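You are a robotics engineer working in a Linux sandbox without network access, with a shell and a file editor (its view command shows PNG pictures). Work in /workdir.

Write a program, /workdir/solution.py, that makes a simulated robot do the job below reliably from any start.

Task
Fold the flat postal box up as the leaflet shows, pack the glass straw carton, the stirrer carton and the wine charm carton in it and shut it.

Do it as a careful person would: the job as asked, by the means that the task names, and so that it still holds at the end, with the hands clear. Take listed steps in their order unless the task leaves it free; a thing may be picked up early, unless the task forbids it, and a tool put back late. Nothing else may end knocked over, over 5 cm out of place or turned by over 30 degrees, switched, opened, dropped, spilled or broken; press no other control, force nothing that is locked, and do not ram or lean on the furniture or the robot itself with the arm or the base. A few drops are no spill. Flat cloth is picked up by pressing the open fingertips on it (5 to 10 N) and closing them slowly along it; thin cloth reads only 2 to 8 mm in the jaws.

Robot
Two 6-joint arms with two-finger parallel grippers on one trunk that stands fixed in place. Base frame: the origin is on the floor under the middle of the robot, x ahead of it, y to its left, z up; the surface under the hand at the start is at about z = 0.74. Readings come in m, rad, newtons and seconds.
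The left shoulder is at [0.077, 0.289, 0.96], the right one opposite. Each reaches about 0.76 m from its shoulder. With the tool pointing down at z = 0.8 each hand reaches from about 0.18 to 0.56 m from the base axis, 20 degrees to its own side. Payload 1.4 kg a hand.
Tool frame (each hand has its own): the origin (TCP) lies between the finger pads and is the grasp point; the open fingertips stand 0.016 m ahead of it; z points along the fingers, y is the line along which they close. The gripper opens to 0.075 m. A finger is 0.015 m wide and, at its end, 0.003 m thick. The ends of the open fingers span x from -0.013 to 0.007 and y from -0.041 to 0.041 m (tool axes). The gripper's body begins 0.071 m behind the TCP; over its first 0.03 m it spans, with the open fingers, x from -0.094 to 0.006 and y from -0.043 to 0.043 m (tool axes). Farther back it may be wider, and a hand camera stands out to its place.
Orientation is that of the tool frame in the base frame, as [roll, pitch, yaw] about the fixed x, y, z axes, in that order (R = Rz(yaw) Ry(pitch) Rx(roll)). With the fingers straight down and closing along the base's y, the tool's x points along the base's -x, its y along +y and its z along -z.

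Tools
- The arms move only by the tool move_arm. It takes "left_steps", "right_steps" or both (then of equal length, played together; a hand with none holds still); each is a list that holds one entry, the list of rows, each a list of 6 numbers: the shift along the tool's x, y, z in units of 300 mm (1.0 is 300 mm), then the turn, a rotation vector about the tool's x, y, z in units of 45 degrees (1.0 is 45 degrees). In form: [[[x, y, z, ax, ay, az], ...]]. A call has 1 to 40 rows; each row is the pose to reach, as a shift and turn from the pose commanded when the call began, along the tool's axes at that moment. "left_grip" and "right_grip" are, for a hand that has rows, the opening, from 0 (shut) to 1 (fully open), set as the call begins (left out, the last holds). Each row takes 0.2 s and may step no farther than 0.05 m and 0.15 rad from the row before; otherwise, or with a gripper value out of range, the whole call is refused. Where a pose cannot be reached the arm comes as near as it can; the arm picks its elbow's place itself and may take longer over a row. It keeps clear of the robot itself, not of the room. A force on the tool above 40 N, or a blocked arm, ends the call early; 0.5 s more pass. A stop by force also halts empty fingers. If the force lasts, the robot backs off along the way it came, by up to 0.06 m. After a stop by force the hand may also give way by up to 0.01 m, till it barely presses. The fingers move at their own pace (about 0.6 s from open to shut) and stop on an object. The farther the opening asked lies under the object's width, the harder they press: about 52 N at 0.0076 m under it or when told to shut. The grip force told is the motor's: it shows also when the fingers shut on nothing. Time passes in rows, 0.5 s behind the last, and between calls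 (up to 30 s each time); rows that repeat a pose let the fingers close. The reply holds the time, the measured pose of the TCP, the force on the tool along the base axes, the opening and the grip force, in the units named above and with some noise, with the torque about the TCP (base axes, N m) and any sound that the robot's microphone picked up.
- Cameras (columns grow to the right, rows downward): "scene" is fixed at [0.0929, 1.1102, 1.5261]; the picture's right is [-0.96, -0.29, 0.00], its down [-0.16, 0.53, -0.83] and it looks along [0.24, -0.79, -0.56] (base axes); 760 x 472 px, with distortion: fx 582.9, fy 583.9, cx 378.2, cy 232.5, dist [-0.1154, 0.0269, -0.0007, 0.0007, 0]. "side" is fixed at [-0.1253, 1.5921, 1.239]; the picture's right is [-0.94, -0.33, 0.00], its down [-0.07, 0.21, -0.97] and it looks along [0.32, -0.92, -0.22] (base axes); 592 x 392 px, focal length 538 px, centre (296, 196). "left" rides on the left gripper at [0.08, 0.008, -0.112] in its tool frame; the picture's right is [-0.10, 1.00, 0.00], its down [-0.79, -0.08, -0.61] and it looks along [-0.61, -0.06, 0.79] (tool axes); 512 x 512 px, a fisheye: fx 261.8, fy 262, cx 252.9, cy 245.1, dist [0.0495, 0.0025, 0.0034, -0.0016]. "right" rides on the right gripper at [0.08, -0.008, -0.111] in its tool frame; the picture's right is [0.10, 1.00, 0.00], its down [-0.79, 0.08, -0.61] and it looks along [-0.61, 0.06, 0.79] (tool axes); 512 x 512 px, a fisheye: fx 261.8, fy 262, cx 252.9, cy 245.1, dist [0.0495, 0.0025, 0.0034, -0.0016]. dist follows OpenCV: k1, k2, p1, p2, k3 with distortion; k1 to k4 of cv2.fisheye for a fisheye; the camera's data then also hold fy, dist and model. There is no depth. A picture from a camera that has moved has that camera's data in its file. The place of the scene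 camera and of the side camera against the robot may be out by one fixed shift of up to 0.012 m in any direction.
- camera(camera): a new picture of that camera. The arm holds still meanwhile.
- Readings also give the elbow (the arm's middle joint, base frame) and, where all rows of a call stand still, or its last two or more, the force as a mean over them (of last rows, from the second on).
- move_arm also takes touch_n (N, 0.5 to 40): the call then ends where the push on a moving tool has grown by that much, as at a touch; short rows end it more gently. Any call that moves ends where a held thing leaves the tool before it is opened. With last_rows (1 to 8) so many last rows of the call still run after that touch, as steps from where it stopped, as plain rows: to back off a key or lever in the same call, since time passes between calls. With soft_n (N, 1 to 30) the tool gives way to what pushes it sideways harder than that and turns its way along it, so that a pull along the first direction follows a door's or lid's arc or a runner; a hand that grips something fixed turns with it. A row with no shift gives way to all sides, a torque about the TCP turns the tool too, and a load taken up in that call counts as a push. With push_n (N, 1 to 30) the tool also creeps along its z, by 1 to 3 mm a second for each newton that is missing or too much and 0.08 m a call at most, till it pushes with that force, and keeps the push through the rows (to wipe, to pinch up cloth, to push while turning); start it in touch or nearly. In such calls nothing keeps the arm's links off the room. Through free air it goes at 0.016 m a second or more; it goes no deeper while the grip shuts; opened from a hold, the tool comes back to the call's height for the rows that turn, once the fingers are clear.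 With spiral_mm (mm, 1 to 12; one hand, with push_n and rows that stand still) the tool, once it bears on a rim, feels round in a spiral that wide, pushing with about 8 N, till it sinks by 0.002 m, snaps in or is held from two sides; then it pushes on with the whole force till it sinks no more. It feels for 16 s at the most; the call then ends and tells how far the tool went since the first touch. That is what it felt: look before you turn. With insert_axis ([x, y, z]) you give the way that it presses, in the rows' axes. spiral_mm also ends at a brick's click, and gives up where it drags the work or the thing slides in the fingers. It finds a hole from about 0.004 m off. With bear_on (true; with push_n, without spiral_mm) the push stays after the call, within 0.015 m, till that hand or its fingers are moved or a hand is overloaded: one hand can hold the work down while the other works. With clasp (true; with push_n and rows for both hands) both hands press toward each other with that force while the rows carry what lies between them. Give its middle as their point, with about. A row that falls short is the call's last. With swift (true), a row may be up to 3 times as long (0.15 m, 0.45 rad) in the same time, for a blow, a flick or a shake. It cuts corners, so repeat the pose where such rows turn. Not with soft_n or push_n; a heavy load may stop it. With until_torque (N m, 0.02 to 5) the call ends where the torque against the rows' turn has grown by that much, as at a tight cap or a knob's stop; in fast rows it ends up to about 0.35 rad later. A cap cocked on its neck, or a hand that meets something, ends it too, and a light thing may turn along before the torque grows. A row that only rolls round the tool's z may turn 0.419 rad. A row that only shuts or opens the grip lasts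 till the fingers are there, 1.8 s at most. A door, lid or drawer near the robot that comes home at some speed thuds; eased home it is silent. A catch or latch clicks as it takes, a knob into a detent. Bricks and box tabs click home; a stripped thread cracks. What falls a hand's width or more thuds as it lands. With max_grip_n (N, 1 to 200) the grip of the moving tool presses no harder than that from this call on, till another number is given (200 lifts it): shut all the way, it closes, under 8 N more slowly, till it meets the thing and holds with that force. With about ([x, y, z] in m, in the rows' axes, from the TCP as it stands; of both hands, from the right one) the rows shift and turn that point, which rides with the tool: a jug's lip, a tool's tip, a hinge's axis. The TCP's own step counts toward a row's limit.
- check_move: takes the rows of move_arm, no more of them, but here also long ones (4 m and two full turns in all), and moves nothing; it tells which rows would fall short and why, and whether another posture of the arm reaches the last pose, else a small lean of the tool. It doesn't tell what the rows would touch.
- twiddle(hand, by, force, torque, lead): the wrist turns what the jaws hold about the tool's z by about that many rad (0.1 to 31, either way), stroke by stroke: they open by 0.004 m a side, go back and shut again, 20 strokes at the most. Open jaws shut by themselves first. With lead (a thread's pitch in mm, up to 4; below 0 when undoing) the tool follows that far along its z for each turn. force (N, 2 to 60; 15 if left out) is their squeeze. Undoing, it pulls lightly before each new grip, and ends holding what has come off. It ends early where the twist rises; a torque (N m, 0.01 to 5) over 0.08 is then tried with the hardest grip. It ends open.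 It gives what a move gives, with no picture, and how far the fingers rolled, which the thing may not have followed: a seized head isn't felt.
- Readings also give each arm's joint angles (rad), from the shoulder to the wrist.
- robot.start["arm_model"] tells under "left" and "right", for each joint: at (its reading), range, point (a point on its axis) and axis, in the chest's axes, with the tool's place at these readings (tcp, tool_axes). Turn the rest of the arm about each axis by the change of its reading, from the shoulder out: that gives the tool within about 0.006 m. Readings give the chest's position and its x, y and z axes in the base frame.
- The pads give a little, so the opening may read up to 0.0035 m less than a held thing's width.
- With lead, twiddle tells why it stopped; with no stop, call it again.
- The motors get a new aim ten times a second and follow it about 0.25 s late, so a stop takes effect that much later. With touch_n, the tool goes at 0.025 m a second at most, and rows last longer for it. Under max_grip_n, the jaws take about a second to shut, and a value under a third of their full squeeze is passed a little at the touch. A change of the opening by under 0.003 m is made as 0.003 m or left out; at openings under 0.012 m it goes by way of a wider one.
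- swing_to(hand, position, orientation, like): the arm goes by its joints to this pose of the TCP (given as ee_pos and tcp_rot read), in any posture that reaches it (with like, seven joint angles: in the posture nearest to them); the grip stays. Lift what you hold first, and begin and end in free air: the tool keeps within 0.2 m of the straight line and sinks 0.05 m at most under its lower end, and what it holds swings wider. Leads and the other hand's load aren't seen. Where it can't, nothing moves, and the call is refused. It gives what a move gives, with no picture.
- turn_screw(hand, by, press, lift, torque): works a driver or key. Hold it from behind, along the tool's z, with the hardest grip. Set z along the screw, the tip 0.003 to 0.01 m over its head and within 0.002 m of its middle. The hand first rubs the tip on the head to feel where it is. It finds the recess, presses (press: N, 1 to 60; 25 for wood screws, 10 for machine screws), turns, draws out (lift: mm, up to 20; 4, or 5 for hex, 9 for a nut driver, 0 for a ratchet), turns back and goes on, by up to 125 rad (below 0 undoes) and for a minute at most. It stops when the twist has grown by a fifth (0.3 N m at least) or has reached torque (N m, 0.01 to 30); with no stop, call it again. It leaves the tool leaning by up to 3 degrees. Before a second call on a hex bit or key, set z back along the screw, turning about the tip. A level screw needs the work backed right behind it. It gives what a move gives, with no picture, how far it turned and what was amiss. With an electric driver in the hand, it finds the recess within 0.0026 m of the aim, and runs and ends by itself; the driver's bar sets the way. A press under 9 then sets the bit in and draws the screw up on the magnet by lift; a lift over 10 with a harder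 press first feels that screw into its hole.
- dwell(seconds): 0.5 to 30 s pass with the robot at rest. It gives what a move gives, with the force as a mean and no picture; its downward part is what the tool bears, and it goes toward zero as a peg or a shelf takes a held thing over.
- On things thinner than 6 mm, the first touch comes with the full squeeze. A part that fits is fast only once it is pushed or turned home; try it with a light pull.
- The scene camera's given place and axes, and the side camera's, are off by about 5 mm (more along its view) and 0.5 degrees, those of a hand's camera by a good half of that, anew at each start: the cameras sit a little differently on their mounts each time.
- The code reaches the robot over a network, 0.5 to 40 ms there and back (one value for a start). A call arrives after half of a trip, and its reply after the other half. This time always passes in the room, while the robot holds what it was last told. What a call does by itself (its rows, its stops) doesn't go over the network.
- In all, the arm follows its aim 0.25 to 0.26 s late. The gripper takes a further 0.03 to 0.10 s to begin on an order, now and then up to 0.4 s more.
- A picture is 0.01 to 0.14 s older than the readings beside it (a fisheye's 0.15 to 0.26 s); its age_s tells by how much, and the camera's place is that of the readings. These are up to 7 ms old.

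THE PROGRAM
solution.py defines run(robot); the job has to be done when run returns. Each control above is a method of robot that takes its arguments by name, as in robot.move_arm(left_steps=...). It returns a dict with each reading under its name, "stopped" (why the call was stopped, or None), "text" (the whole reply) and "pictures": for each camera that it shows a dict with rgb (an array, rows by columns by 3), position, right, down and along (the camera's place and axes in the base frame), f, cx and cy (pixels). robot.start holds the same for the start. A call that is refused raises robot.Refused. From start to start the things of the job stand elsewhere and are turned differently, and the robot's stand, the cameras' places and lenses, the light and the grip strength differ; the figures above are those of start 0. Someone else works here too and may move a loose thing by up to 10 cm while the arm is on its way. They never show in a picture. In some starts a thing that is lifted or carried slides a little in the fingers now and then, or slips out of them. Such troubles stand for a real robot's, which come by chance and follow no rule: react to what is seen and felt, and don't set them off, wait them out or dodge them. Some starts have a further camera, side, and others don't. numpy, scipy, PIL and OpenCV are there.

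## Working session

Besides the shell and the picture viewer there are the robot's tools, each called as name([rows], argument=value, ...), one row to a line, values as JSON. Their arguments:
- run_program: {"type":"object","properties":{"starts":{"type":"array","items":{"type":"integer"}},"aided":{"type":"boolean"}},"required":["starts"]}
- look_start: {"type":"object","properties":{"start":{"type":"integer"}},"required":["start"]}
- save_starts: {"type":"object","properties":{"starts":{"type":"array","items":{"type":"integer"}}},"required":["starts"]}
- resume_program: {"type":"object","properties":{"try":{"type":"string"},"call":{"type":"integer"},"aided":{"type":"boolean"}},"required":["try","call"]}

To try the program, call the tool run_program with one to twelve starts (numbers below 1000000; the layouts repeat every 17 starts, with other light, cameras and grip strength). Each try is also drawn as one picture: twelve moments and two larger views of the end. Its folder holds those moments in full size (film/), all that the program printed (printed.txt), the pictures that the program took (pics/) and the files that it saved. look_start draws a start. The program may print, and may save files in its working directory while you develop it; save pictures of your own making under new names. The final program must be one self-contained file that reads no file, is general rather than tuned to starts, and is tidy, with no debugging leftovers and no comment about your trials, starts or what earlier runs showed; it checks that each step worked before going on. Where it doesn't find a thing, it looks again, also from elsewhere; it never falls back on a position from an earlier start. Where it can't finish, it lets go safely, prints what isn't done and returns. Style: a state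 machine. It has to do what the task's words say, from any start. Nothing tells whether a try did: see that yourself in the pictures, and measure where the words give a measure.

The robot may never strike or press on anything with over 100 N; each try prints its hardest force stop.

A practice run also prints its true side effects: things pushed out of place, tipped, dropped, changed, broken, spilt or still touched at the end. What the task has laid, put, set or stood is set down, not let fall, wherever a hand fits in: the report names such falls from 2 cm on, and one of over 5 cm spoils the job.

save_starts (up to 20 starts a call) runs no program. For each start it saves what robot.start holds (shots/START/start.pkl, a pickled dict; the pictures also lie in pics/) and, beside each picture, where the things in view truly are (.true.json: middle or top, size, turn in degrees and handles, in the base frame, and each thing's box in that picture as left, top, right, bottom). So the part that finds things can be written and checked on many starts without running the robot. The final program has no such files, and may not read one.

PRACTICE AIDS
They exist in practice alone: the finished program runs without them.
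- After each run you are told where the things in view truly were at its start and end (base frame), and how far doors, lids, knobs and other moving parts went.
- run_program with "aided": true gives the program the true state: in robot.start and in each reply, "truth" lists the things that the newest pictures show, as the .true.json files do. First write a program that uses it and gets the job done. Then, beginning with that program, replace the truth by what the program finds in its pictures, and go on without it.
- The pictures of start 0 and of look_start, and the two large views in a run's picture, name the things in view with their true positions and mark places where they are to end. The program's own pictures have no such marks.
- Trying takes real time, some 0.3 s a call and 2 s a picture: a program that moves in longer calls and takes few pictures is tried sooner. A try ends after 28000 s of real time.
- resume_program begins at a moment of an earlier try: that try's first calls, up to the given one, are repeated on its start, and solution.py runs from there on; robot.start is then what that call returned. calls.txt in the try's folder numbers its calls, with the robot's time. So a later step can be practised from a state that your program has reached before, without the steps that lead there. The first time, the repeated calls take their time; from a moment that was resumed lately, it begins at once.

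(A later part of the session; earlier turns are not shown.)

View /workdir/v/all0.png

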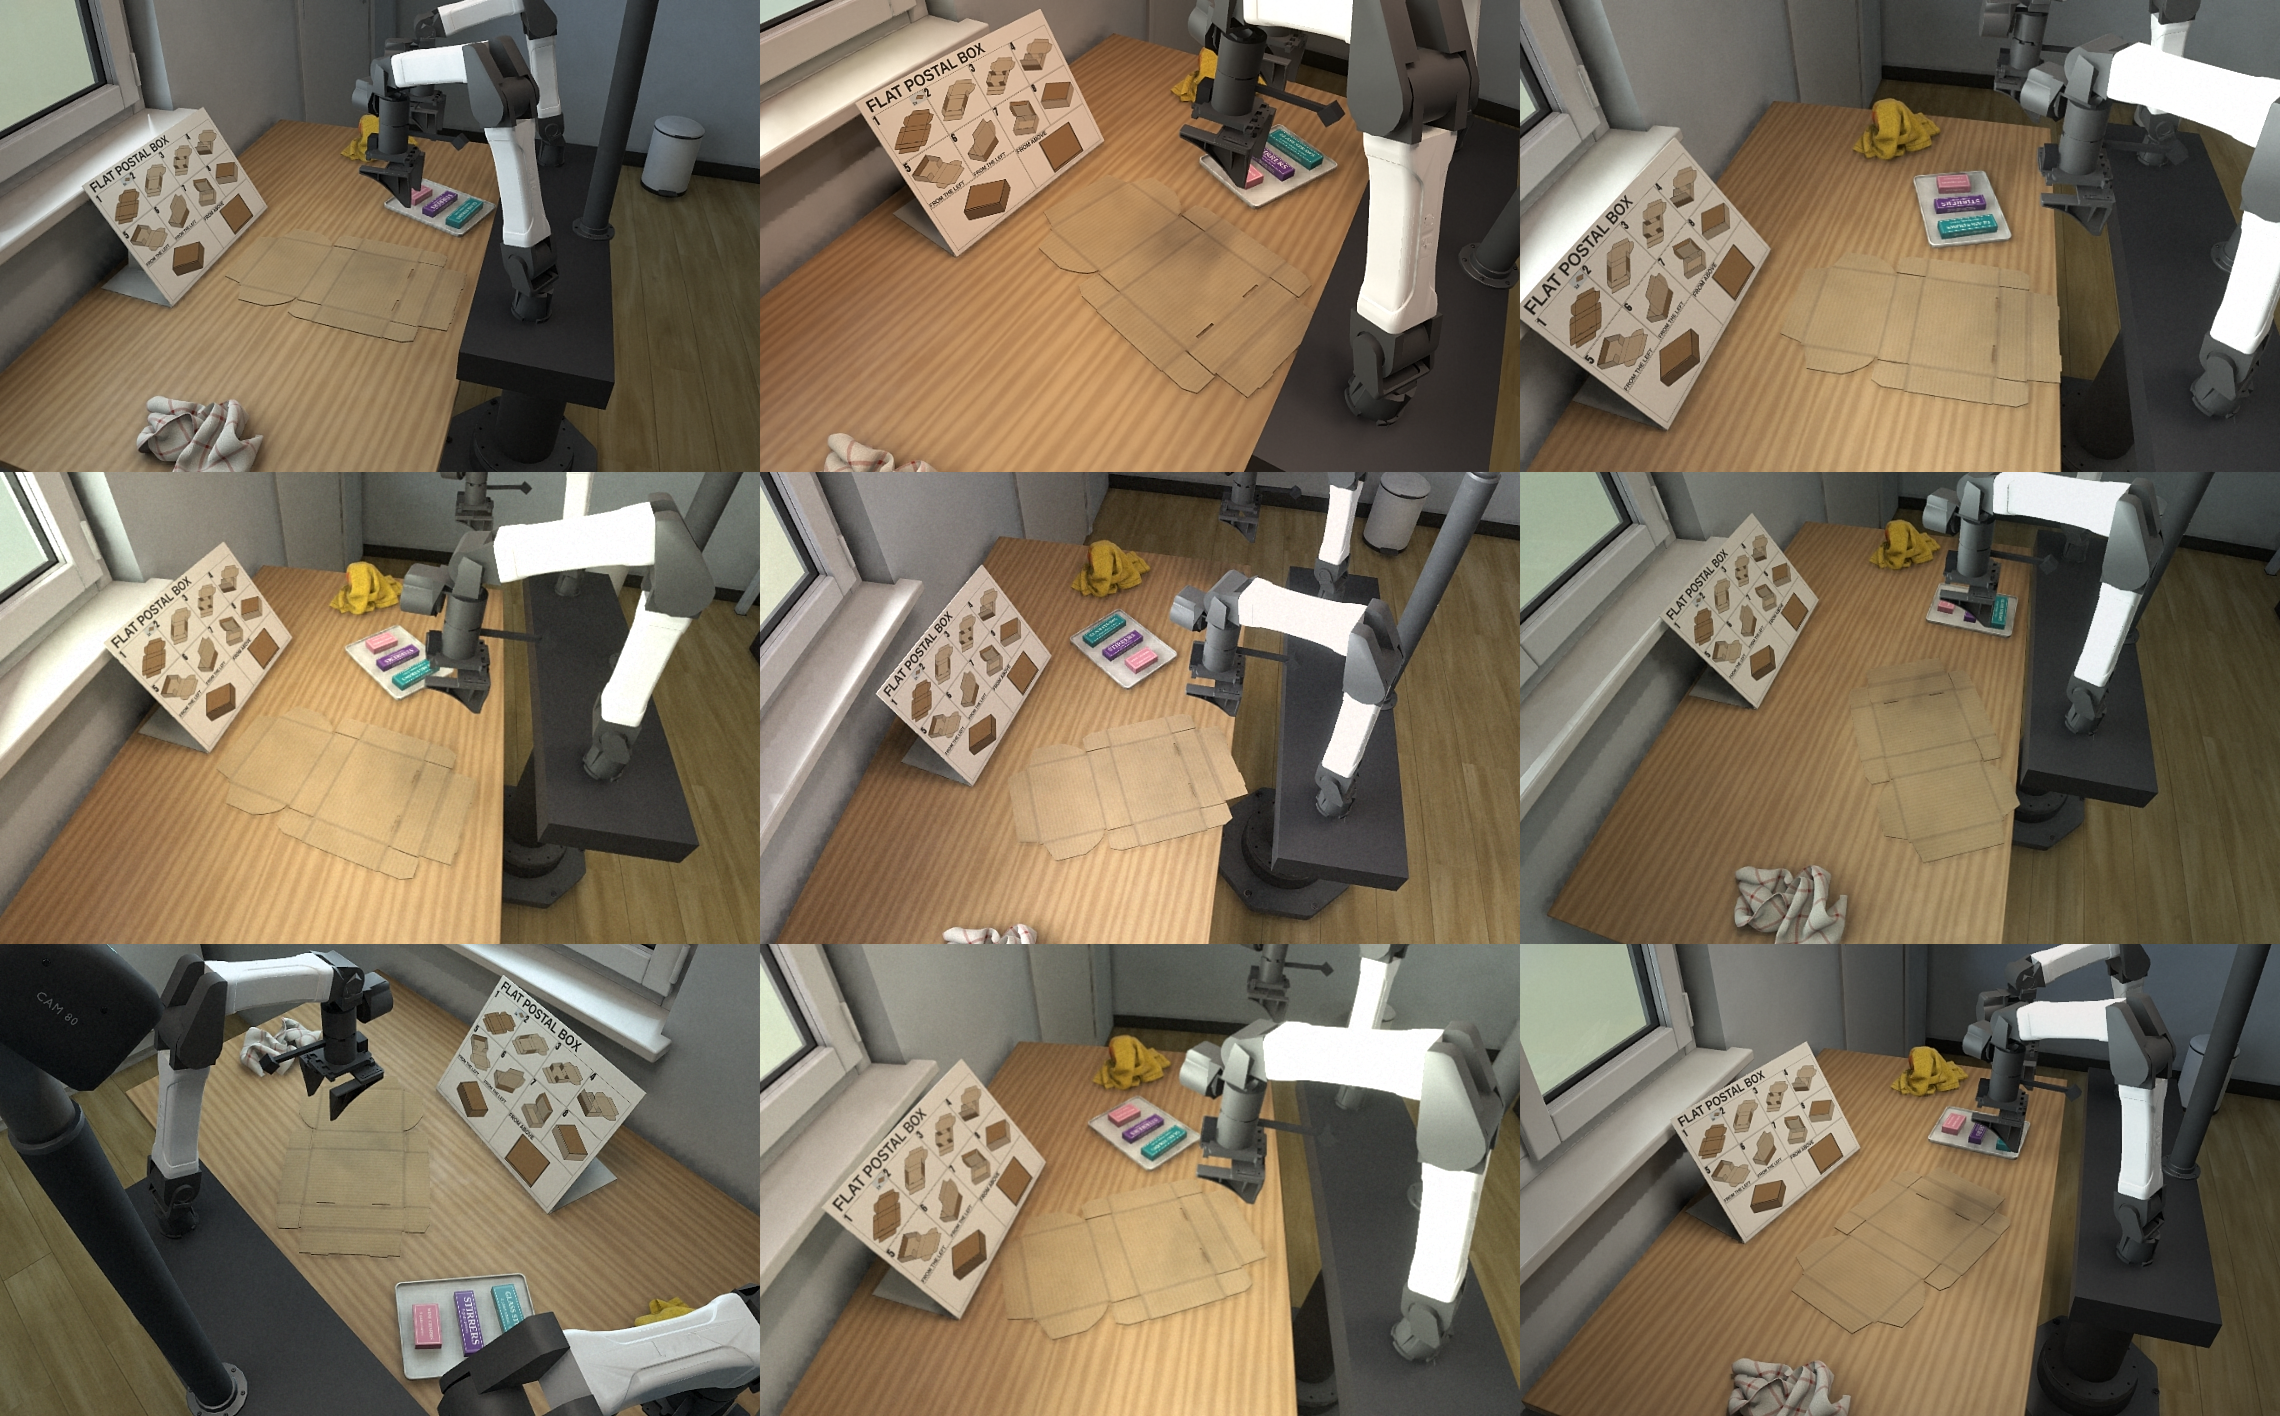

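View /workdir/v/all1.png

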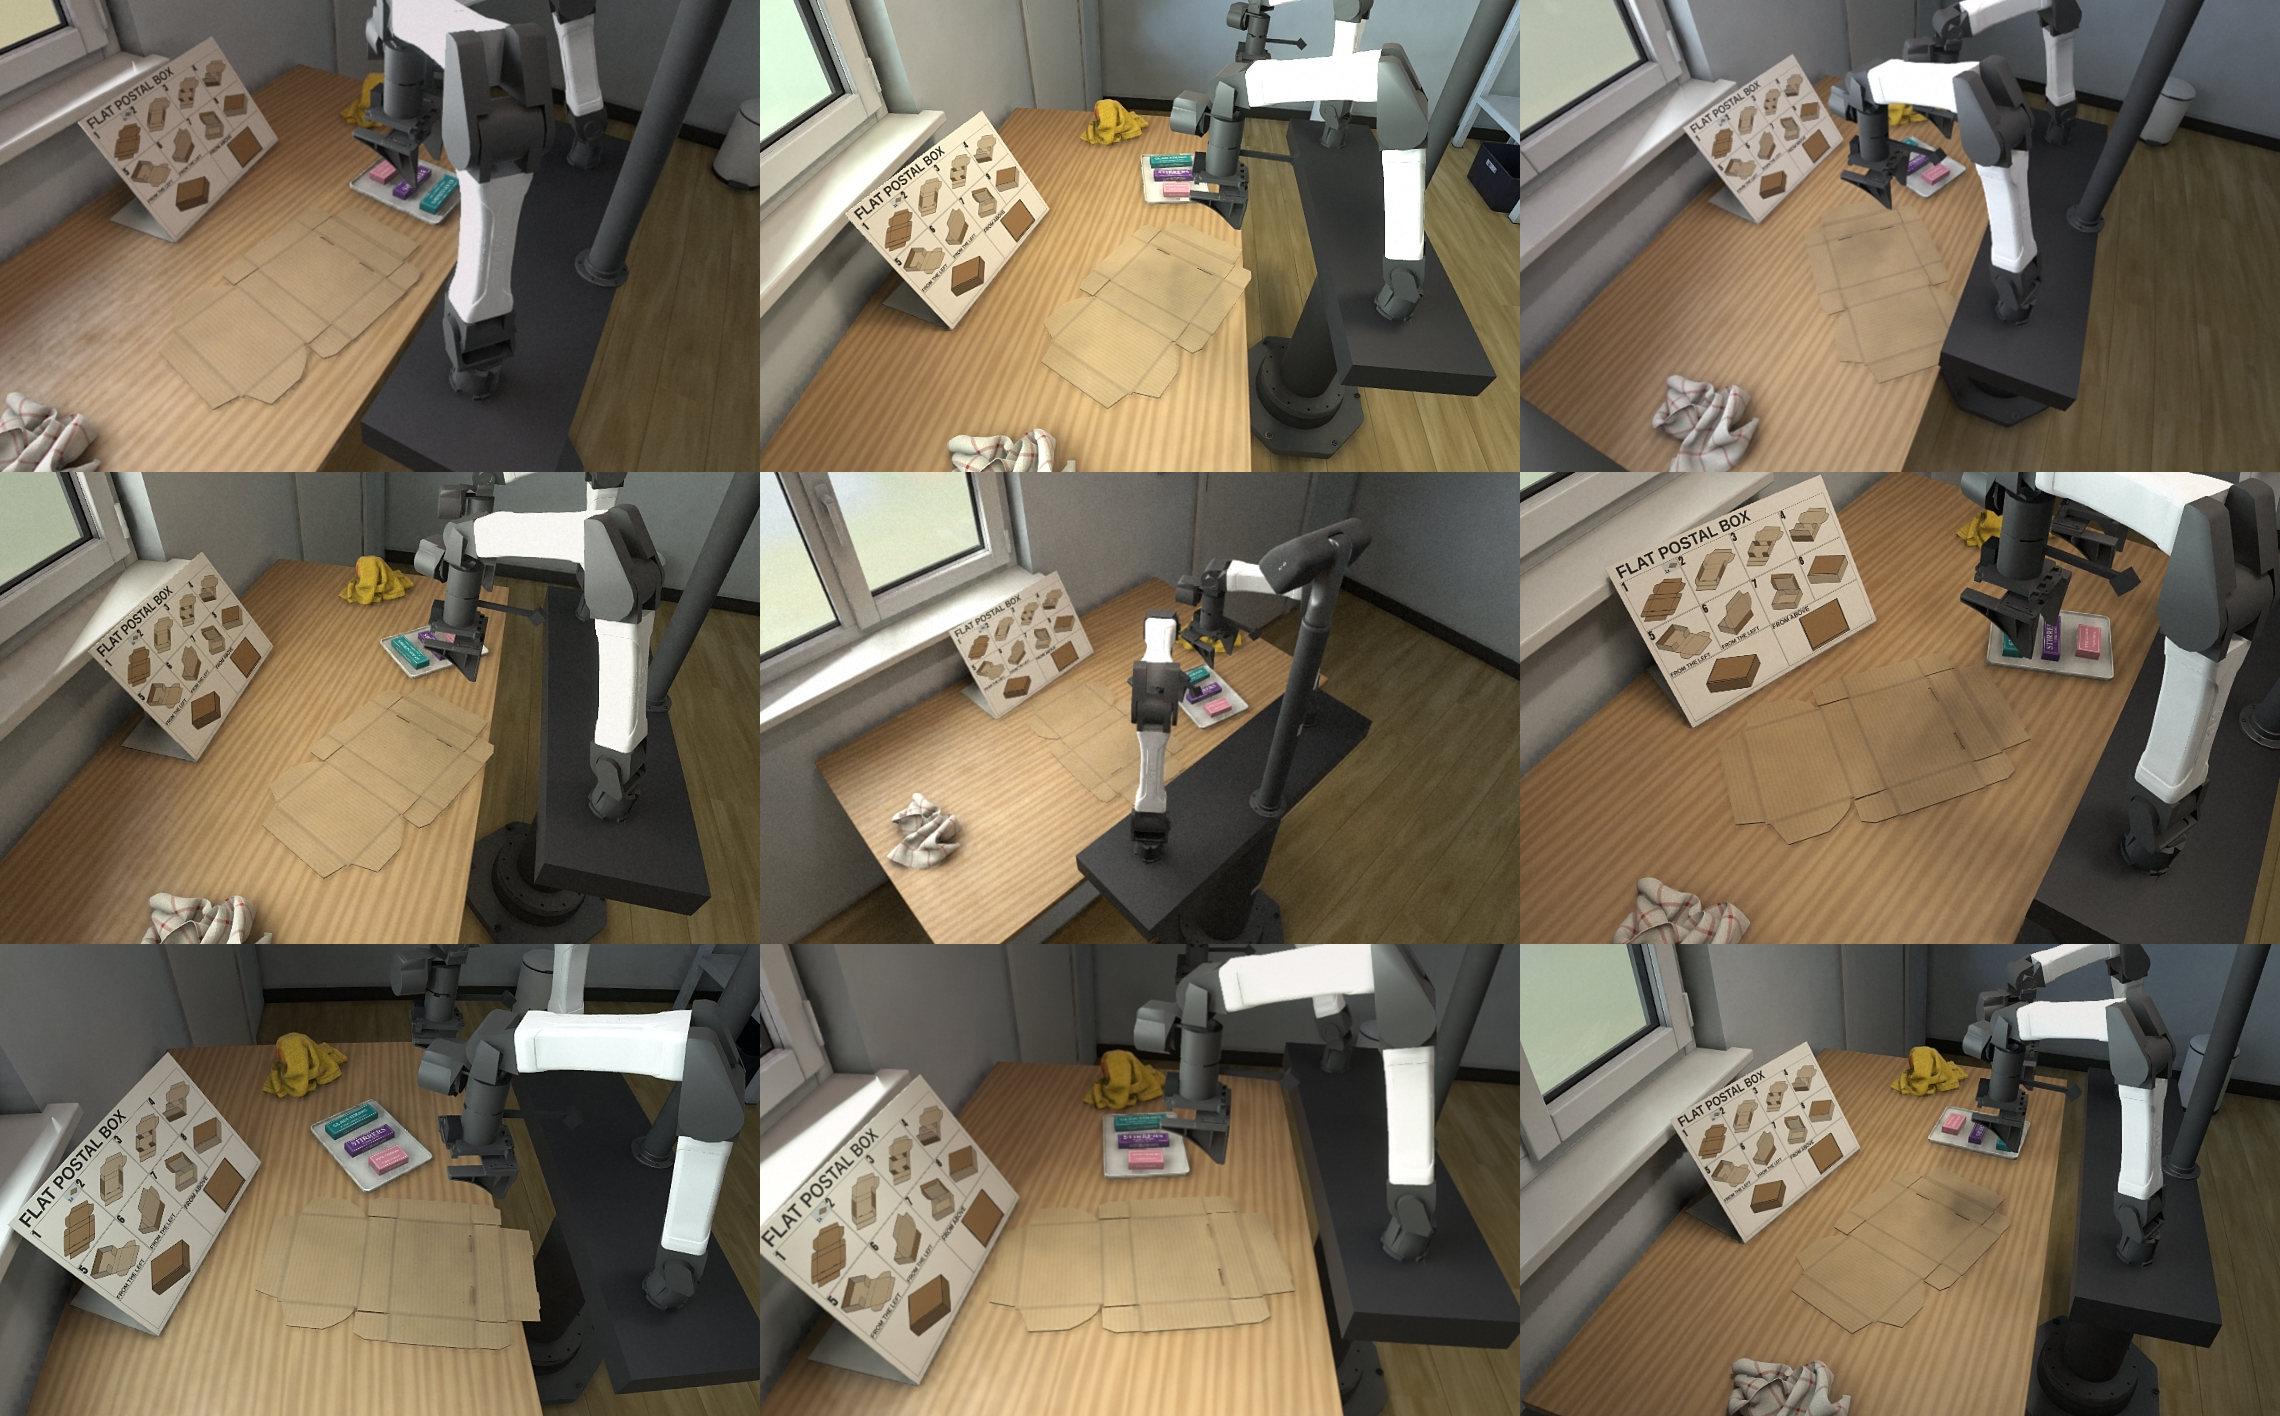

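```bash
mkdir -p /workdir/dev && cd /workdir/dev && cat > kin.py <<'E'
import numpy as np
from scipy.spatial.transform import Rotation as Rot

def rotvec(v):
    v = np.asarray(v, float); a = np.linalg.norm(v)
    if a < 1e-12: return np.eye(3)
    k = v / a; K = np.array([[0,-k[2],k[1]],[k[2],0,-k[0]],[-k[1],k[0],0]])
    return np.eye(3) + np.sin(a)*K + (1-np.cos(a))*K@K
def logrot(R): return Rot.from_matrix(R).as_rotvec()
def pose(p, R=None):
    T = np.eye(4); T[:3,3] = p
    if R is not None: T[:3,:3] = R
    return T
def inv(T):
    return pose(-T[:3,:3].T@T[:3,3], T[:3,:3].T)
def unit(v):
    v = np.asarray(v, float); return v/np.linalg.norm(v)
def frame(z, x):
    z = unit(z); x = np.asarray(x,float); x = unit(x - z*(x@z))
    return np.column_stack([x, np.cross(z,x), z])
def rpy(R): return Rot.from_matrix(R).as_euler('xyz')
def from_rpy(a): return Rot.from_euler('xyz', a).as_matrix()

J=[0,1,3,4,5,6]
class Kin:
    def __init__(s, m, chest):
        s.at=np.array(m['at'])[J]; s.rng=np.array(m['range'])[J]
        s.pt=np.array(m['point'])[J]+chest; s.ax=np.array([unit(a) for a in np.array(m['axis'])[J]])
        R=np.array(m['tool_axes']).T
        u,_,vt=np.linalg.svd(R)
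        s.T0=pose(np.array(m['tcp'])+chest,u@vt)
    def fk(s,q,full=False):
        T=np.eye(4); P=[];A=[]
        for i in range(6):
            P.append(T[:3,:3]@s.pt[i]+T[:3,3]); A.append(T[:3,:3]@s.ax[i])
            R=rotvec(s.ax[i]*(q[i]-s.at[i])); T=T@pose(s.pt[i]-R@s.pt[i],R)
        T=T@s.T0
        return (T,np.array(P),np.array(A)) if full else T
    def ik(s,T,q0=None,it=60):
        q=(s.at if q0 is None else np.array(q0)).copy()
        for _ in range(it):
            F,P,A=s.fk(q,True)
            e=np.r_[T[:3,3]-F[:3,3],0.2*logrot(T[:3,:3]@F[:3,:3].T)]
            if np.linalg.norm(e)<2e-5: break
            Jm=np.vstack([np.cross(A,F[:3,3]-P).T,0.2*A.T])
            d=Jm.T@np.linalg.solve(Jm@Jm.T+1e-5*np.eye(6),e)
            d*=min(1,0.4/np.abs(d).max())
            q=np.clip(q+d,s.rng[:,0],s.rng[:,1])
        return q,np.linalg.norm(e)
E
python3 - <<'E'
import pickle,sys
from kin import *
np.set_printoptions(precision=4,suppress=True,linewidth=150)
for st in (0,3,9):
  d=pickle.load(open(f'../shots/{st}/start.pkl','rb'))
  for h in ('left','right'):
    k=Kin(d['arm_model'][h],np.array(d['chest position']))
    T,P,A=k.fk(np.array([0,0,np.pi/2,0,np.pi/2,0]),True)
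    print(h); print(np.c_[P,A]); print(T[:3])
E
```

```text
left
[[ 0.0601  0.3001  0.919   0.      0.     -1.    ]
 [ 0.08    0.3001  0.9599  0.0001  1.      0.    ]
 [ 0.0801  0.3001  1.2239  0.0001  1.     -0.    ]
 [ 0.3251  0.3     1.2839  0.0001  1.     -0.    ]
 [ 0.3991  0.3     1.3234 -0.      0.      1.    ]
 [ 0.4344  0.3     1.2839 -1.     -0.      0.    ]]
[[ 0.     -0.      1.      0.5654]
 [-0.      1.      0.      0.3   ]
 [-1.     -0.      0.      1.2399]]
right
[[ 0.0601 -0.2999  0.919   0.      0.      1.    ]
 [ 0.0801 -0.2999  0.9599 -0.      1.      0.    ]
 [ 0.0801 -0.2999  1.2239 -0.      1.      0.    ]
 [ 0.3251 -0.2999  1.284  -0.      1.     -0.    ]
 [ 0.3992 -0.2999  1.3234  0.0001  0.     -1.    ]
 [ 0.4344 -0.3     1.2839  1.     -0.0001  0.0001]]
[[ 0.0001  0.0001  1.      0.5655]
 [ 0.0001  1.     -0.0001 -0.2999]
 [-1.      0.0001  0.0001  1.2399]]
left
[[ 0.0599  0.3001  0.9189  0.      0.     -1.    ]
 [ 0.0799  0.3001  0.9598  0.0001  1.      0.    ]
 [ 0.0799  0.3001  1.2238  0.0001  1.     -0.    ]
 [ 0.3249  0.3001  1.2837  0.0001  1.     -0.    ]
 [ 0.3989  0.3     1.3233  0.0001 -0.      1.    ]
 [ 0.4342  0.3001  1.2838 -1.      0.      0.0002]]
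[[-0.0001  0.      1.      0.5651]
 [-0.0001  1.     -0.      0.3001]
 [-1.     -0.0001 -0.0001  1.2398]]
right
[[ 0.0599 -0.2999  0.9189  0.      0.      1.    ]
 [ 0.0799 -0.2999  0.9598 -0.0001  1.      0.    ]
 [ 0.0799 -0.2999  1.2238 -0.0001  1.      0.    ]
 [ 0.3248 -0.2999  1.2838 -0.0001  1.     -0.    ]
 [ 0.3988 -0.2999  1.3233  0.0002 -0.     -1.    ]
 [ 0.4341 -0.2999  1.2838  1.      0.      0.0001]]
[[ 0.0001 -0.0001  1.      0.5651]
 [ 0.0001  1.      0.0001 -0.2998]
 [-1.      0.0001  0.0001  1.2399]]
left
[[ 0.06    0.3     0.9191  0.      0.     -1.    ]
 [ 0.08    0.3     0.96    0.0001  1.      0.    ]
 [ 0.08    0.2999  1.224   0.0001  1.     -0.    ]
 [ 0.3249  0.3     1.284   0.0001  1.     -0.    ]
 [ 0.3989  0.3     1.3235  0.      0.      1.    ]
 [ 0.4343  0.2999  1.2841 -1.     -0.      0.    ]]
[[ 0.     -0.      1.      0.5652]
 [-0.      1.      0.      0.3   ]
 [-1.     -0.      0.      1.2401]]
right
[[ 0.06   -0.3     0.9191  0.      0.      1.    ]
 [ 0.0799 -0.3     0.96    0.0001  1.      0.    ]
 [ 0.08   -0.3     1.2241  0.0001  1.      0.    ]
 [ 0.325  -0.3     1.284   0.0001  1.      0.    ]
 [ 0.399  -0.3     1.3236  0.0001 -0.0001 -1.    ]
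 [ 0.4343 -0.3     1.284   1.     -0.0001  0.0001]]
[[ 0.0001  0.      1.      0.5653]
 [-0.0001  1.     -0.     -0.3   ]
 [-1.     -0.0001  0.0001  1.2401]]
```

```bash
cd /workdir/dev && cat > cam.py <<'E'
import numpy as np, cv2
class Cam:
    def __init__(s,p):
        s.rgb=p.get('rgb'); s.pos=np.array(p['position'],float)
        R=np.array([p['right'],p['down'],p['along']],float); u,_,vt=np.linalg.svd(R); s.R=u@vt
        s.f=np.array([p['f'],p.get('fy',p['f'])]); s.c=np.array([p['cx'],p['cy']])
        s.model=p.get('model','pinhole'); s.dist=np.array(p.get('dist',[0]*5),float)
    def project(s,P):
        X=(np.asarray(P,float)-s.pos)@s.R.T
        k=s.dist
        if s.model=='fisheye':
            r=np.hypot(X[...,0],X[...,1])+1e-12; t=np.arctan2(r,X[...,2]); t2=t*t
            xy=X[...,:2]*(t*(1+t2*(k[0]+t2*(k[1]+t2*(k[2]+t2*k[3]))))/r)[...,None]
        else:
            z=np.maximum(X[...,2],1e-3); x=np.clip(X[...,0]/z,-1.5,1.5); y=np.clip(X[...,1]/z,-1.5,1.5); r2=x*x+y*y
            g=1+r2*(k[0]+r2*(k[1]+r2*k[4]))
            xy=np.stack([x*g+2*k[2]*x*y+k[3]*(r2+2*x*x),y*g+k[2]*(r2+2*y*y)+2*k[3]*x*y],-1)
        return xy*s.f+s.c
    def rays(s,uv):
        uv=np.asarray(uv,float); xy=(uv-s.c)/s.f; k=s.dist
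        if s.model=='fisheye':
            td=np.linalg.norm(xy,axis=-1)+1e-12; t=td.copy()
            for _ in range(10):
                t2=t*t; t=td/(1+t2*(k[0]+t2*(k[1]+t2*(k[2]+t2*k[3]))))
            d=np.concatenate([xy*(np.sin(t)/td)[...,None],np.cos(t)[...,None]],-1)
        else:
            x0,y0=xy[...,0],xy[...,1]; x,y=x0,y0
            for _ in range(10):
                r2=x*x+y*y; g=1+r2*(k[0]+r2*(k[1]+r2*k[4]))
                x,y=(x0-2*k[2]*x*y-k[3]*(r2+2*x*x))/g,(y0-k[2]*(r2+2*y*y)-2*k[3]*x*y)/g
            d=np.stack([x,y,np.ones_like(x)],-1); d/=np.linalg.norm(d,axis=-1,keepdims=True)
        return d@s.R
    def on_plane(s,uv,z):
        d=s.rays(uv); return s.pos+d*((z-s.pos[2])/d[...,2])[...,None]
E
python3 - <<'E'
import pickle,json,glob
from cam import *
np.set_printoptions(precision=4,suppress=True,linewidth=150)
d=pickle.load(open('../shots/0/start.pkl','rb'))
c=Cam(d['pictures']['scene'])
print(c.on_plane([[172,307],[267,207]],0.742))
print(c.on_plane([[407,470],[497,143],[280,119]],0.74))
# ortho views of all the starts
ims=[]
for s in range(17):
    d=pickle.load(open(f'../shots/{s}/start.pkl','rb'))
    c=Cam(d['pictures']['scene'])
    X,Y=np.meshgrid(np.arange(0.95,0.05,-0.003),np.arange(0.75,-0.5,-0.003),indexing='ij')
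    uv=c.project(np.stack([X,Y,0*X+0.742],-1)).astype(np.float32)
    im=cv2.remap(c.rgb,uv[...,0],uv[...,1],cv2.INTER_LINEAR)[...,::-1].copy()
    for x in np.arange(0.1,0.95,0.1):
        for y in np.arange(-0.4,0.75,0.1):
            cv2.circle(im,(int((0.75-y)/0.003),int((0.95-x)/0.003)),1,(255,0,0) if abs(y)>0.01 else (0,0,255),-1)
    cv2.putText(im,str(s),(5,20),0,0.7,(255,255,255),2)
    ims.append(im)
ims+= [ims[0]*0]*3
cv2.imwrite('../v/ortho.png',np.vstack([np.hstack(ims[i*5:i*5+5]) for i in range(4)]))
E
```

```text
[[ 0.7583  0.3804  0.742 ]
 [ 0.7427 -0.0345  0.742 ]]
[[ 0.2028  0.5989  0.74  ]
 [ 0.2218 -0.6013  0.74  ]
 [ 0.9595 -0.5773  0.74  ]]
```

View /workdir/v/ortho.png

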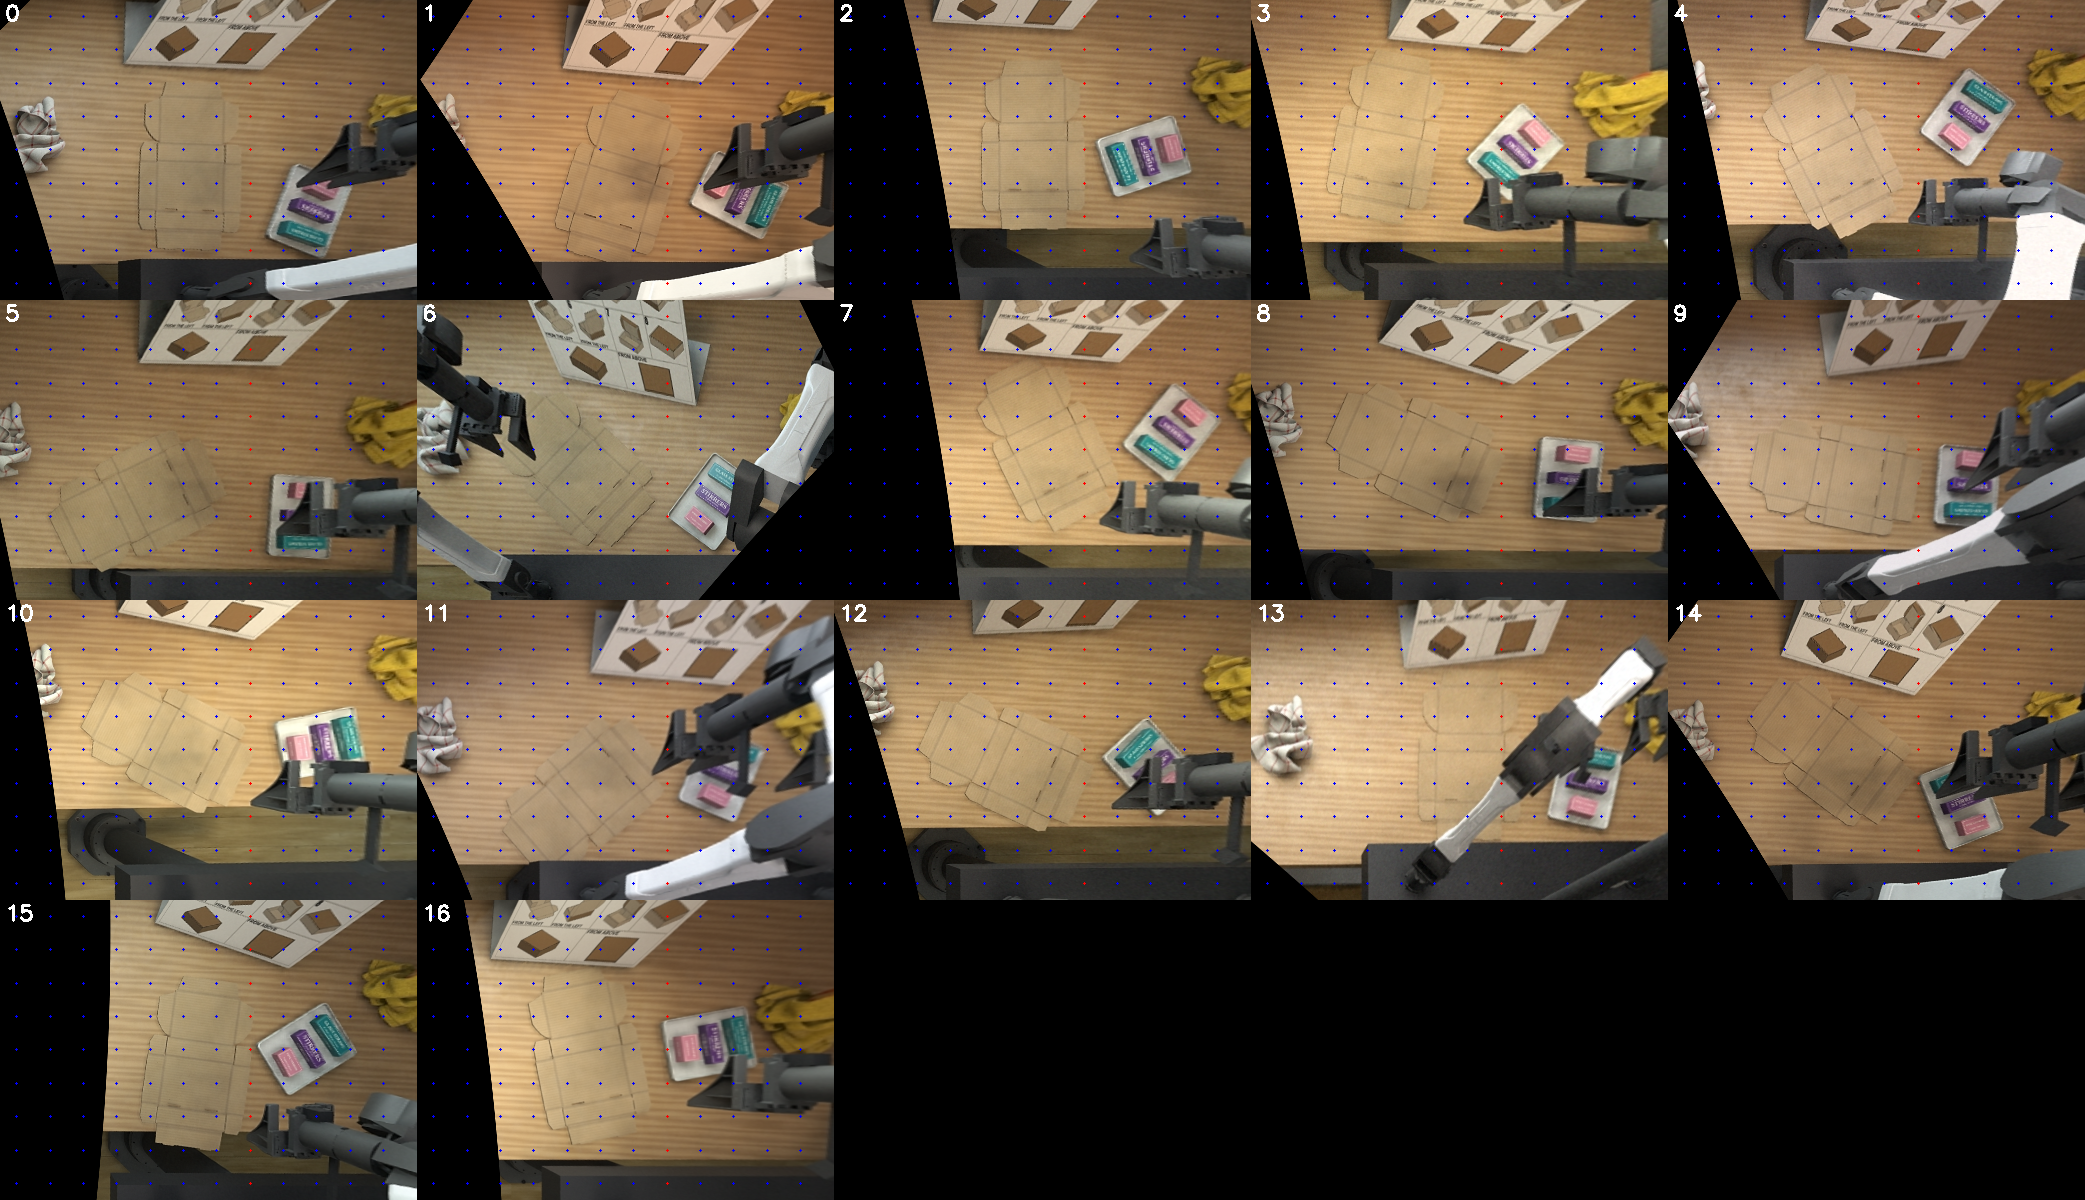

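```bash
cd /workdir/dev && cat > e1.py <<'E'
def look_pose(cam_pos, target, up=(0,0,1)):
    # tool pose whose camera sits at cam_pos and looks at target
    al=unit(np.array(target)-cam_pos); 
    rt=unit(np.cross(up,al)); dn=np.cross(al,rt)
    Rc=np.array([[0,1,0],[-0.79,0,-0.61],[-0.61,0,0.79]]); Rc=Rc/np.linalg.norm(Rc,axis=1)[:,None]
    R=np.column_stack([rt,dn,al])@Rc
    return pose(np.array(cam_pos)-R@np.array([0.08,0,-0.112]),R)
def run(robot):
    print(robot.start.keys()); 
    for t in robot.start['truth']: print(t)
    def sw(h,T):
        try:
            r=robot.swing_to(hand=h,position=list(T[:3,3]),orientation=list(rpy(T[:3,:3])))
            print('want',T[:3,3].round(4),rpy(T[:3,:3]).round(3)); print(r['text']); return r
        except robot.Refused as e: print('refused',e)
    for y in (0.27,0.10):
        sw('left',look_pose(np.array([0.50,y,1.07]),[0.72,y,0.80]))
        r=robot.camera(camera='left')
    print(r.keys(), r['text'])
    sw('left',pose([0.45,0.17,0.86],frame([0,0,-1],[-1,0,0])))
    robot.camera(camera='left')
    r=robot.move_arm(left_steps=[[[0.1,0,0,0,0,0],[0.2,0,0,0,0,0]]],left_grip=0)
    print(r.keys(), r['pictures'].keys(), r['text'])
    # gripper seen by the other hand
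    sw('left',pose([0.36,0.10,0.86],frame([0,0,-1],[-1,0,0])))
    sw('right',look_pose(np.array([0.36,-0.14,1.0]),[0.36,0.1,0.80]))
    robot.camera(camera='right'); robot.camera(camera='left'); robot.camera(camera='scene')
    print(robot.check_move(left_steps=[[[-1.5,0,0,0,0,0]]])['text'])
E
cat kin.py e1.py > ../solution.py
```

```text
(no output)
```

run_program(starts=[0], aided=true)

```text
start 0: the program ran to its end; ended at 4 s after 13 calls; force stops 0; side effects: none; picture: runs/002_start0/film.png
truly, at the start (base frame, m): flat postal box middle [0.393, 0.166, 0.741], turned -92.0 degrees; glass straw carton middle [0.25, -0.158, 0.753], turned 71.0 degrees; flat postal box inside top [0.395, 0.166, 0.743], turned -92.0 degrees; stirrer carton middle [0.319, -0.185, 0.753], turned 68.0 degrees; wine charm carton middle [0.387, -0.213, 0.754], turned 65.0 degrees; white order tray middle [0.319, -0.185, 0.746], turned 68.0 degrees; flat postal box front wall middle [0.29, 0.169, 0.741], turned to -0.0 degrees (shut 90.0, open 0.0); flat postal box wall top middle [0.26, 0.17, 0.741], turned to -0.0 degrees (shut 90.0, open 0.0); flat postal box right front ear middle [0.287, 0.041, 0.741], turned to -0.0 degrees (shut 90.0, open 0.0); flat postal box inner wall middle [0.231, 0.171, 0.741], turned to 0.0 degrees (shut 90.0, open 0.0); flat postal box right side middle [0.39, 0.038, 0.741], turned to 0.0 degrees (shut 90.0, open 0.0); flat postal box left front ear middle [0.295, 0.297, 0.741], turned to -0.0 degrees (shut 90.0, open 0.0); flat postal box back wall middle [0.497, 0.162, 0.741], turned to -0.0 degrees (shut 90.0, open 0.0); flat postal box left side middle [0.397, 0.294, 0.741], turned to 0.0 degrees (shut 90.0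, open 0.0); flat postal box right back ear middle [0.492, 0.035, 0.741], turned to 0.0 degrees (shut 90.0, open 0.0); flat postal box left back ear middle [0.5, 0.29, 0.741], turned to 0.0 degrees (shut 90.0, open 0.0)
truly, at the end (base frame, m): flat postal box middle [0.393, 0.166, 0.741], turned -92.0 degrees; glass straw carton middle [0.25, -0.158, 0.753], turned 71.0 degrees; flat postal box inside top [0.395, 0.166, 0.743], turned -92.0 degrees; stirrer carton middle [0.319, -0.185, 0.753], turned 68.0 degrees; wine charm carton middle [0.387, -0.213, 0.754], turned 65.0 degrees; flat postal box right side middle [0.39, 0.038, 0.741], turned to 0.0 degrees (shut 90.0, open 0.0); flat postal box front wall middle [0.29, 0.169, 0.741], turned to -0.0 degrees (shut 90.0, open 0.0); flat postal box right front ear middle [0.287, 0.041, 0.741], turned to -0.0 degrees (shut 90.0, open 0.0); flat postal box wall top middle [0.26, 0.17, 0.741], turned to -0.0 degrees (shut 90.0, open 0.0); flat postal box inner wall middle [0.231, 0.171, 0.741], turned to 0.0 degrees (shut 90.0, open 0.0); flat postal box back wall middle [0.497, 0.162, 0.741], turned to -0.0 degrees (shut 90.0, open 0.0); flat postal box right back ear middle [0.492, 0.035, 0.741], turned to 0.0 degrees (shut 90.0, open 0.0); white order tray middle [0.319, -0.185, 0.746], turned 68.0 degrees; flat postal box left side middle [0.397, 0.294, 0.741], turned to 0.0 degrees (shut 90.0, open 0.0); flat postal box left front ear middle [0.295, 0.297, 0.741], turned to -0.0 degrees (shut 90.0, open 0.0); flat postal box left back ear middle [0.5, 0.29, 0.741], turned to 0.0 degrees (shut 90.0, open 0.0)
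truly, parts that move: flat postal box front wall turns from 90 (shut) to 0 (open) degrees: -0 at the start, -0 to -0 on the way, -0 at the end; flat postal box wall top turns from 90 (shut) to 0 (open) degrees: -0 at the start, -0 to -0 on the way, -0 at the end; flat postal box right front ear turns from 90 (shut) to 0 (open) degrees: -0 at the start, -0 to -0 on the way, -0 at the end; flat postal box inner wall turns from 90 (shut) to 0 (open) degrees: 0 at the start, 0 to 0 on the way, 0 at the end; flat postal box right side turns from 90 (shut) to 0 (open) degrees: 0 at the start, 0 to 0 on the way, 0 at the end; flat postal box left front ear turns from 90 (shut) to 0 (open) degrees: -0 at the start, -0 to -0 on the way, -0 at the end; flat postal box back wall turns from 90 (shut) to 0 (open) degrees: -0 at the start, -0 to -0 on the way, -0 at the end; flat postal box left side turns from 90 (shut) to 0 (open) degrees: 0 at the start, 0 to 0 on the way, 0 at the end
27, 0.002, 3.142]
right_contact_force: [-2.6, -0.6, -1.1]
right_torque: [0.04, 0.0, -0.02]
right_opening: 0.075
right_grasp_force: 0.2
right_joint angles: [0.3, 0.262, 0.0, 1.632, 1.243, 1.559, 0.3]
right_elbow: [0.144, -0.2741, 1.2149]
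chest position: [0.0001, 0.0001, 0.9599]
chest axes: [[1.0, 0.0, 0.0], [0.0, 1.0, 0.0], [0.0, 0.0, 1.0]]
dict_keys(['stopped', 'text', 'time', 'left_ee_pos', 'left_tcp_rot', 'left_contact_force', 'left_torque', 'left_opening', 'left_grasp_force', 'left_joint angles', 'left_elbow', 'right_ee_pos', 'right_tcp_rot', 'right_contact_force', 'right_torque', 'right_opening', 'right_grasp_force', 'right_joint angles', 'right_elbow', "left joints allow a turn about the tool's z of", 'chest position', 'chest axes', 'truth', 'pictures']) dict_keys([]) time: 2.6
left_ee_pos: [0.3892, 0.1711, 0.8544]
left_tcp_rot: [3.131, -0.014, 3.142]
left_contact_force: [5.2, -1.0, 0.5]
left_torque: [0.08, 0.07, 0.0]
left_opening: 0.0
left_grasp_force: 37.3
left_joint angles: [0.335, 0.571, 0.0, 1.597, 0.991, 1.576, 0.335]
left_elbow: [0.2128, 0.2469, 1.1819]
right_ee_pos: [0.341, -0.1973, 0.9541]
right_tcp_rot: [3.127, 0.002, 3.142]
right_contact_force: [0.9, -0.7, 0.2]
right_torque: [-0.02, -0.01, -0.03]
right_opening: 0.075
right_grasp_force: 0.0
right_joint angles: [0.3, 0.26, 0.0, 1.632, 1.243, 1.559, 0.3]
right_elbow: [0.144, -0.2741, 1.2149]
left joints allow a turn about the tool's z of: [2.443, -1.745]
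chest position: [0.0001, 0.0001, 0.9599]
chest axes: [[1.0, 0.0, 0.0], [0.0, 1.0, 0.0], [0.0, 0.0, 1.0]]
want [0.36 0.1  0.86] [3.142 0.    3.142]
time: 3.4
left_ee_pos: [0.3586, 0.103, 0.8548]
left_tcp_rot: [3.129, -0.013, 3.138]
left_contact_force: [6.0, -3.1, -1.9]
left_torque: [0.02, 0.02, -0.07]
left_opening: 0.0
left_grasp_force: 36.4
left_joint angles: [0.524, 0.571, 0.0, 1.593, 0.993, 1.574, 0.52]
left_elbow: [0.201, 0.2191, 1.1821]
right_ee_pos: [0.3412, -0.1977, 0.9542]
right_tcp_rot: [3.127, 0.002, 3.142]
right_contact_force: [2.4, 1.1, 1.1]
right_torque: [-0.02, -0.03, -0.02]
right_opening: 0.075
right_grasp_force: 0.2
right_joint angles: [0.298, 0.26, 0.0, 1.632, 1.243, 1.559, 0.298]
right_elbow: [0.144, -0.2741, 1.2149]
chest position: [0.0001, 0.0001, 0.9599]
chest axes: [[1.0, 0.0, 0.0], [0.0, 1.0, 0.0], [0.0, 0.0, 1.0]]
refused it found no way there; nothing moved
left hand would fall short: row 1 (row 1: joint 4 at its end (1 is at the shoulder); short by 0.317 m and 0.0 rad; no clear posture reaches the last pose from here)
```

```bash
cd /workdir/runs/002_start0; ls . pics film; cat calls.txt | cut -c1-200; grep -E "^want|refused|left_ee_pos|left_tcp_rot|dict_keys" printed.txt | cut -c1-200; grep -c "'name'" printed.txt; head -30 printed.txt | grep name | cut -c1-60
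```

```text
.:
calls.txt
film
film.png
pics
printed.txt
solution.py

film:
00_0s.png
01_0s.png
02_0s.png
03_4s.png
04_4s.png
05_4s.png
06_4s.png
07_4s.png
08_4s.png
09_4s.png
10_4s.png
11_4s.png

pics:
000_left.json
000_left.png
000_right.json
000_right.png
000_scene.json
000_scene.png
000_side.json
000_side.png
002_left.json
002_left.png
004_left.json
004_left.png
006_left.json
006_left.png
010_right.json
010_right.png
011_left.json
011_left.png
012_scene.json
012_scene.png
1 0.1 s camera
2 0.1 s camera
3 1.1 s swing_to
4 1.1 s camera
5 2.6 s move_arm
6 3.4 s swing_to
7 3.5 s camera
8 3.5 s camera
9 3.5 s camera
10 3.5 s check_move
dict_keys(['stopped', 'text', 'time', 'left_ee_pos', 'left_tcp_rot', 'left_contact_force', 'left_torque', 'left_opening', 'left_grasp_force', 'left_joint angles', 'left_elbow', 'right_ee_pos', 'right_
refused it found no way there; nothing moved
refused it found no way there; nothing moved
dict_keys(['stopped', 'text', 'taken', 'truth', 'pictures']) taken
want [0.45 0.17 0.86] [3.142 0.    3.142]
left_ee_pos: [0.4502, 0.1714, 0.8622]
left_tcp_rot: [3.138, 0.011, -3.138]
dict_keys(['stopped', 'text', 'time', 'left_ee_pos', 'left_tcp_rot', 'left_contact_force', 'left_torque', 'left_opening', 'left_grasp_force', 'left_joint angles', 'left_elbow', 'right_ee_pos', 'right_
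left_ee_pos: [0.3892, 0.1711, 0.8544]
left_tcp_rot: [3.131, -0.014, 3.142]
want [0.36 0.1  0.86] [3.142 0.    3.142]
left_ee_pos: [0.3586, 0.103, 0.8548]
left_tcp_rot: [3.129, -0.013, 3.138]
refused it found no way there; nothing moved
16
{'name': 'flat postal box', 'centre': [0.393, 0.166, 0.741],
{'name': 'glass straw carton', 'centre': [0.25, -0.158, 0.75
{'name': 'flat postal box inside', 'top': [0.395, 0.166, 0.7
{'name': 'stirrer carton', 'centre': [0.319, -0.185, 0.753],
{'name': 'wine charm carton', 'centre': [0.387, -0.213, 0.75
{'name': 'white order tray', 'centre': [0.319, -0.185, 0.746
{'name': 'flat postal box front wall', 'centre': [0.29, 0.16
{'name': 'flat postal box wall top', 'centre': [0.26, 0.17, 
{'name': 'flat postal box right front ear', 'centre': [0.287
{'name': 'flat postal box inner wall', 'centre': [0.231, 0.1
{'name': 'flat postal box right side', 'centre': [0.39, 0.03
{'name': 'flat postal box left front ear', 'centre': [0.295,
{'name': 'flat postal box back wall', 'centre': [0.497, 0.16
{'name': 'flat postal box left side', 'centre': [0.397, 0.29
{'name': 'flat postal box right back ear', 'centre': [0.492,
{'name': 'flat postal box left back ear', 'centre': [0.5, 0.
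```

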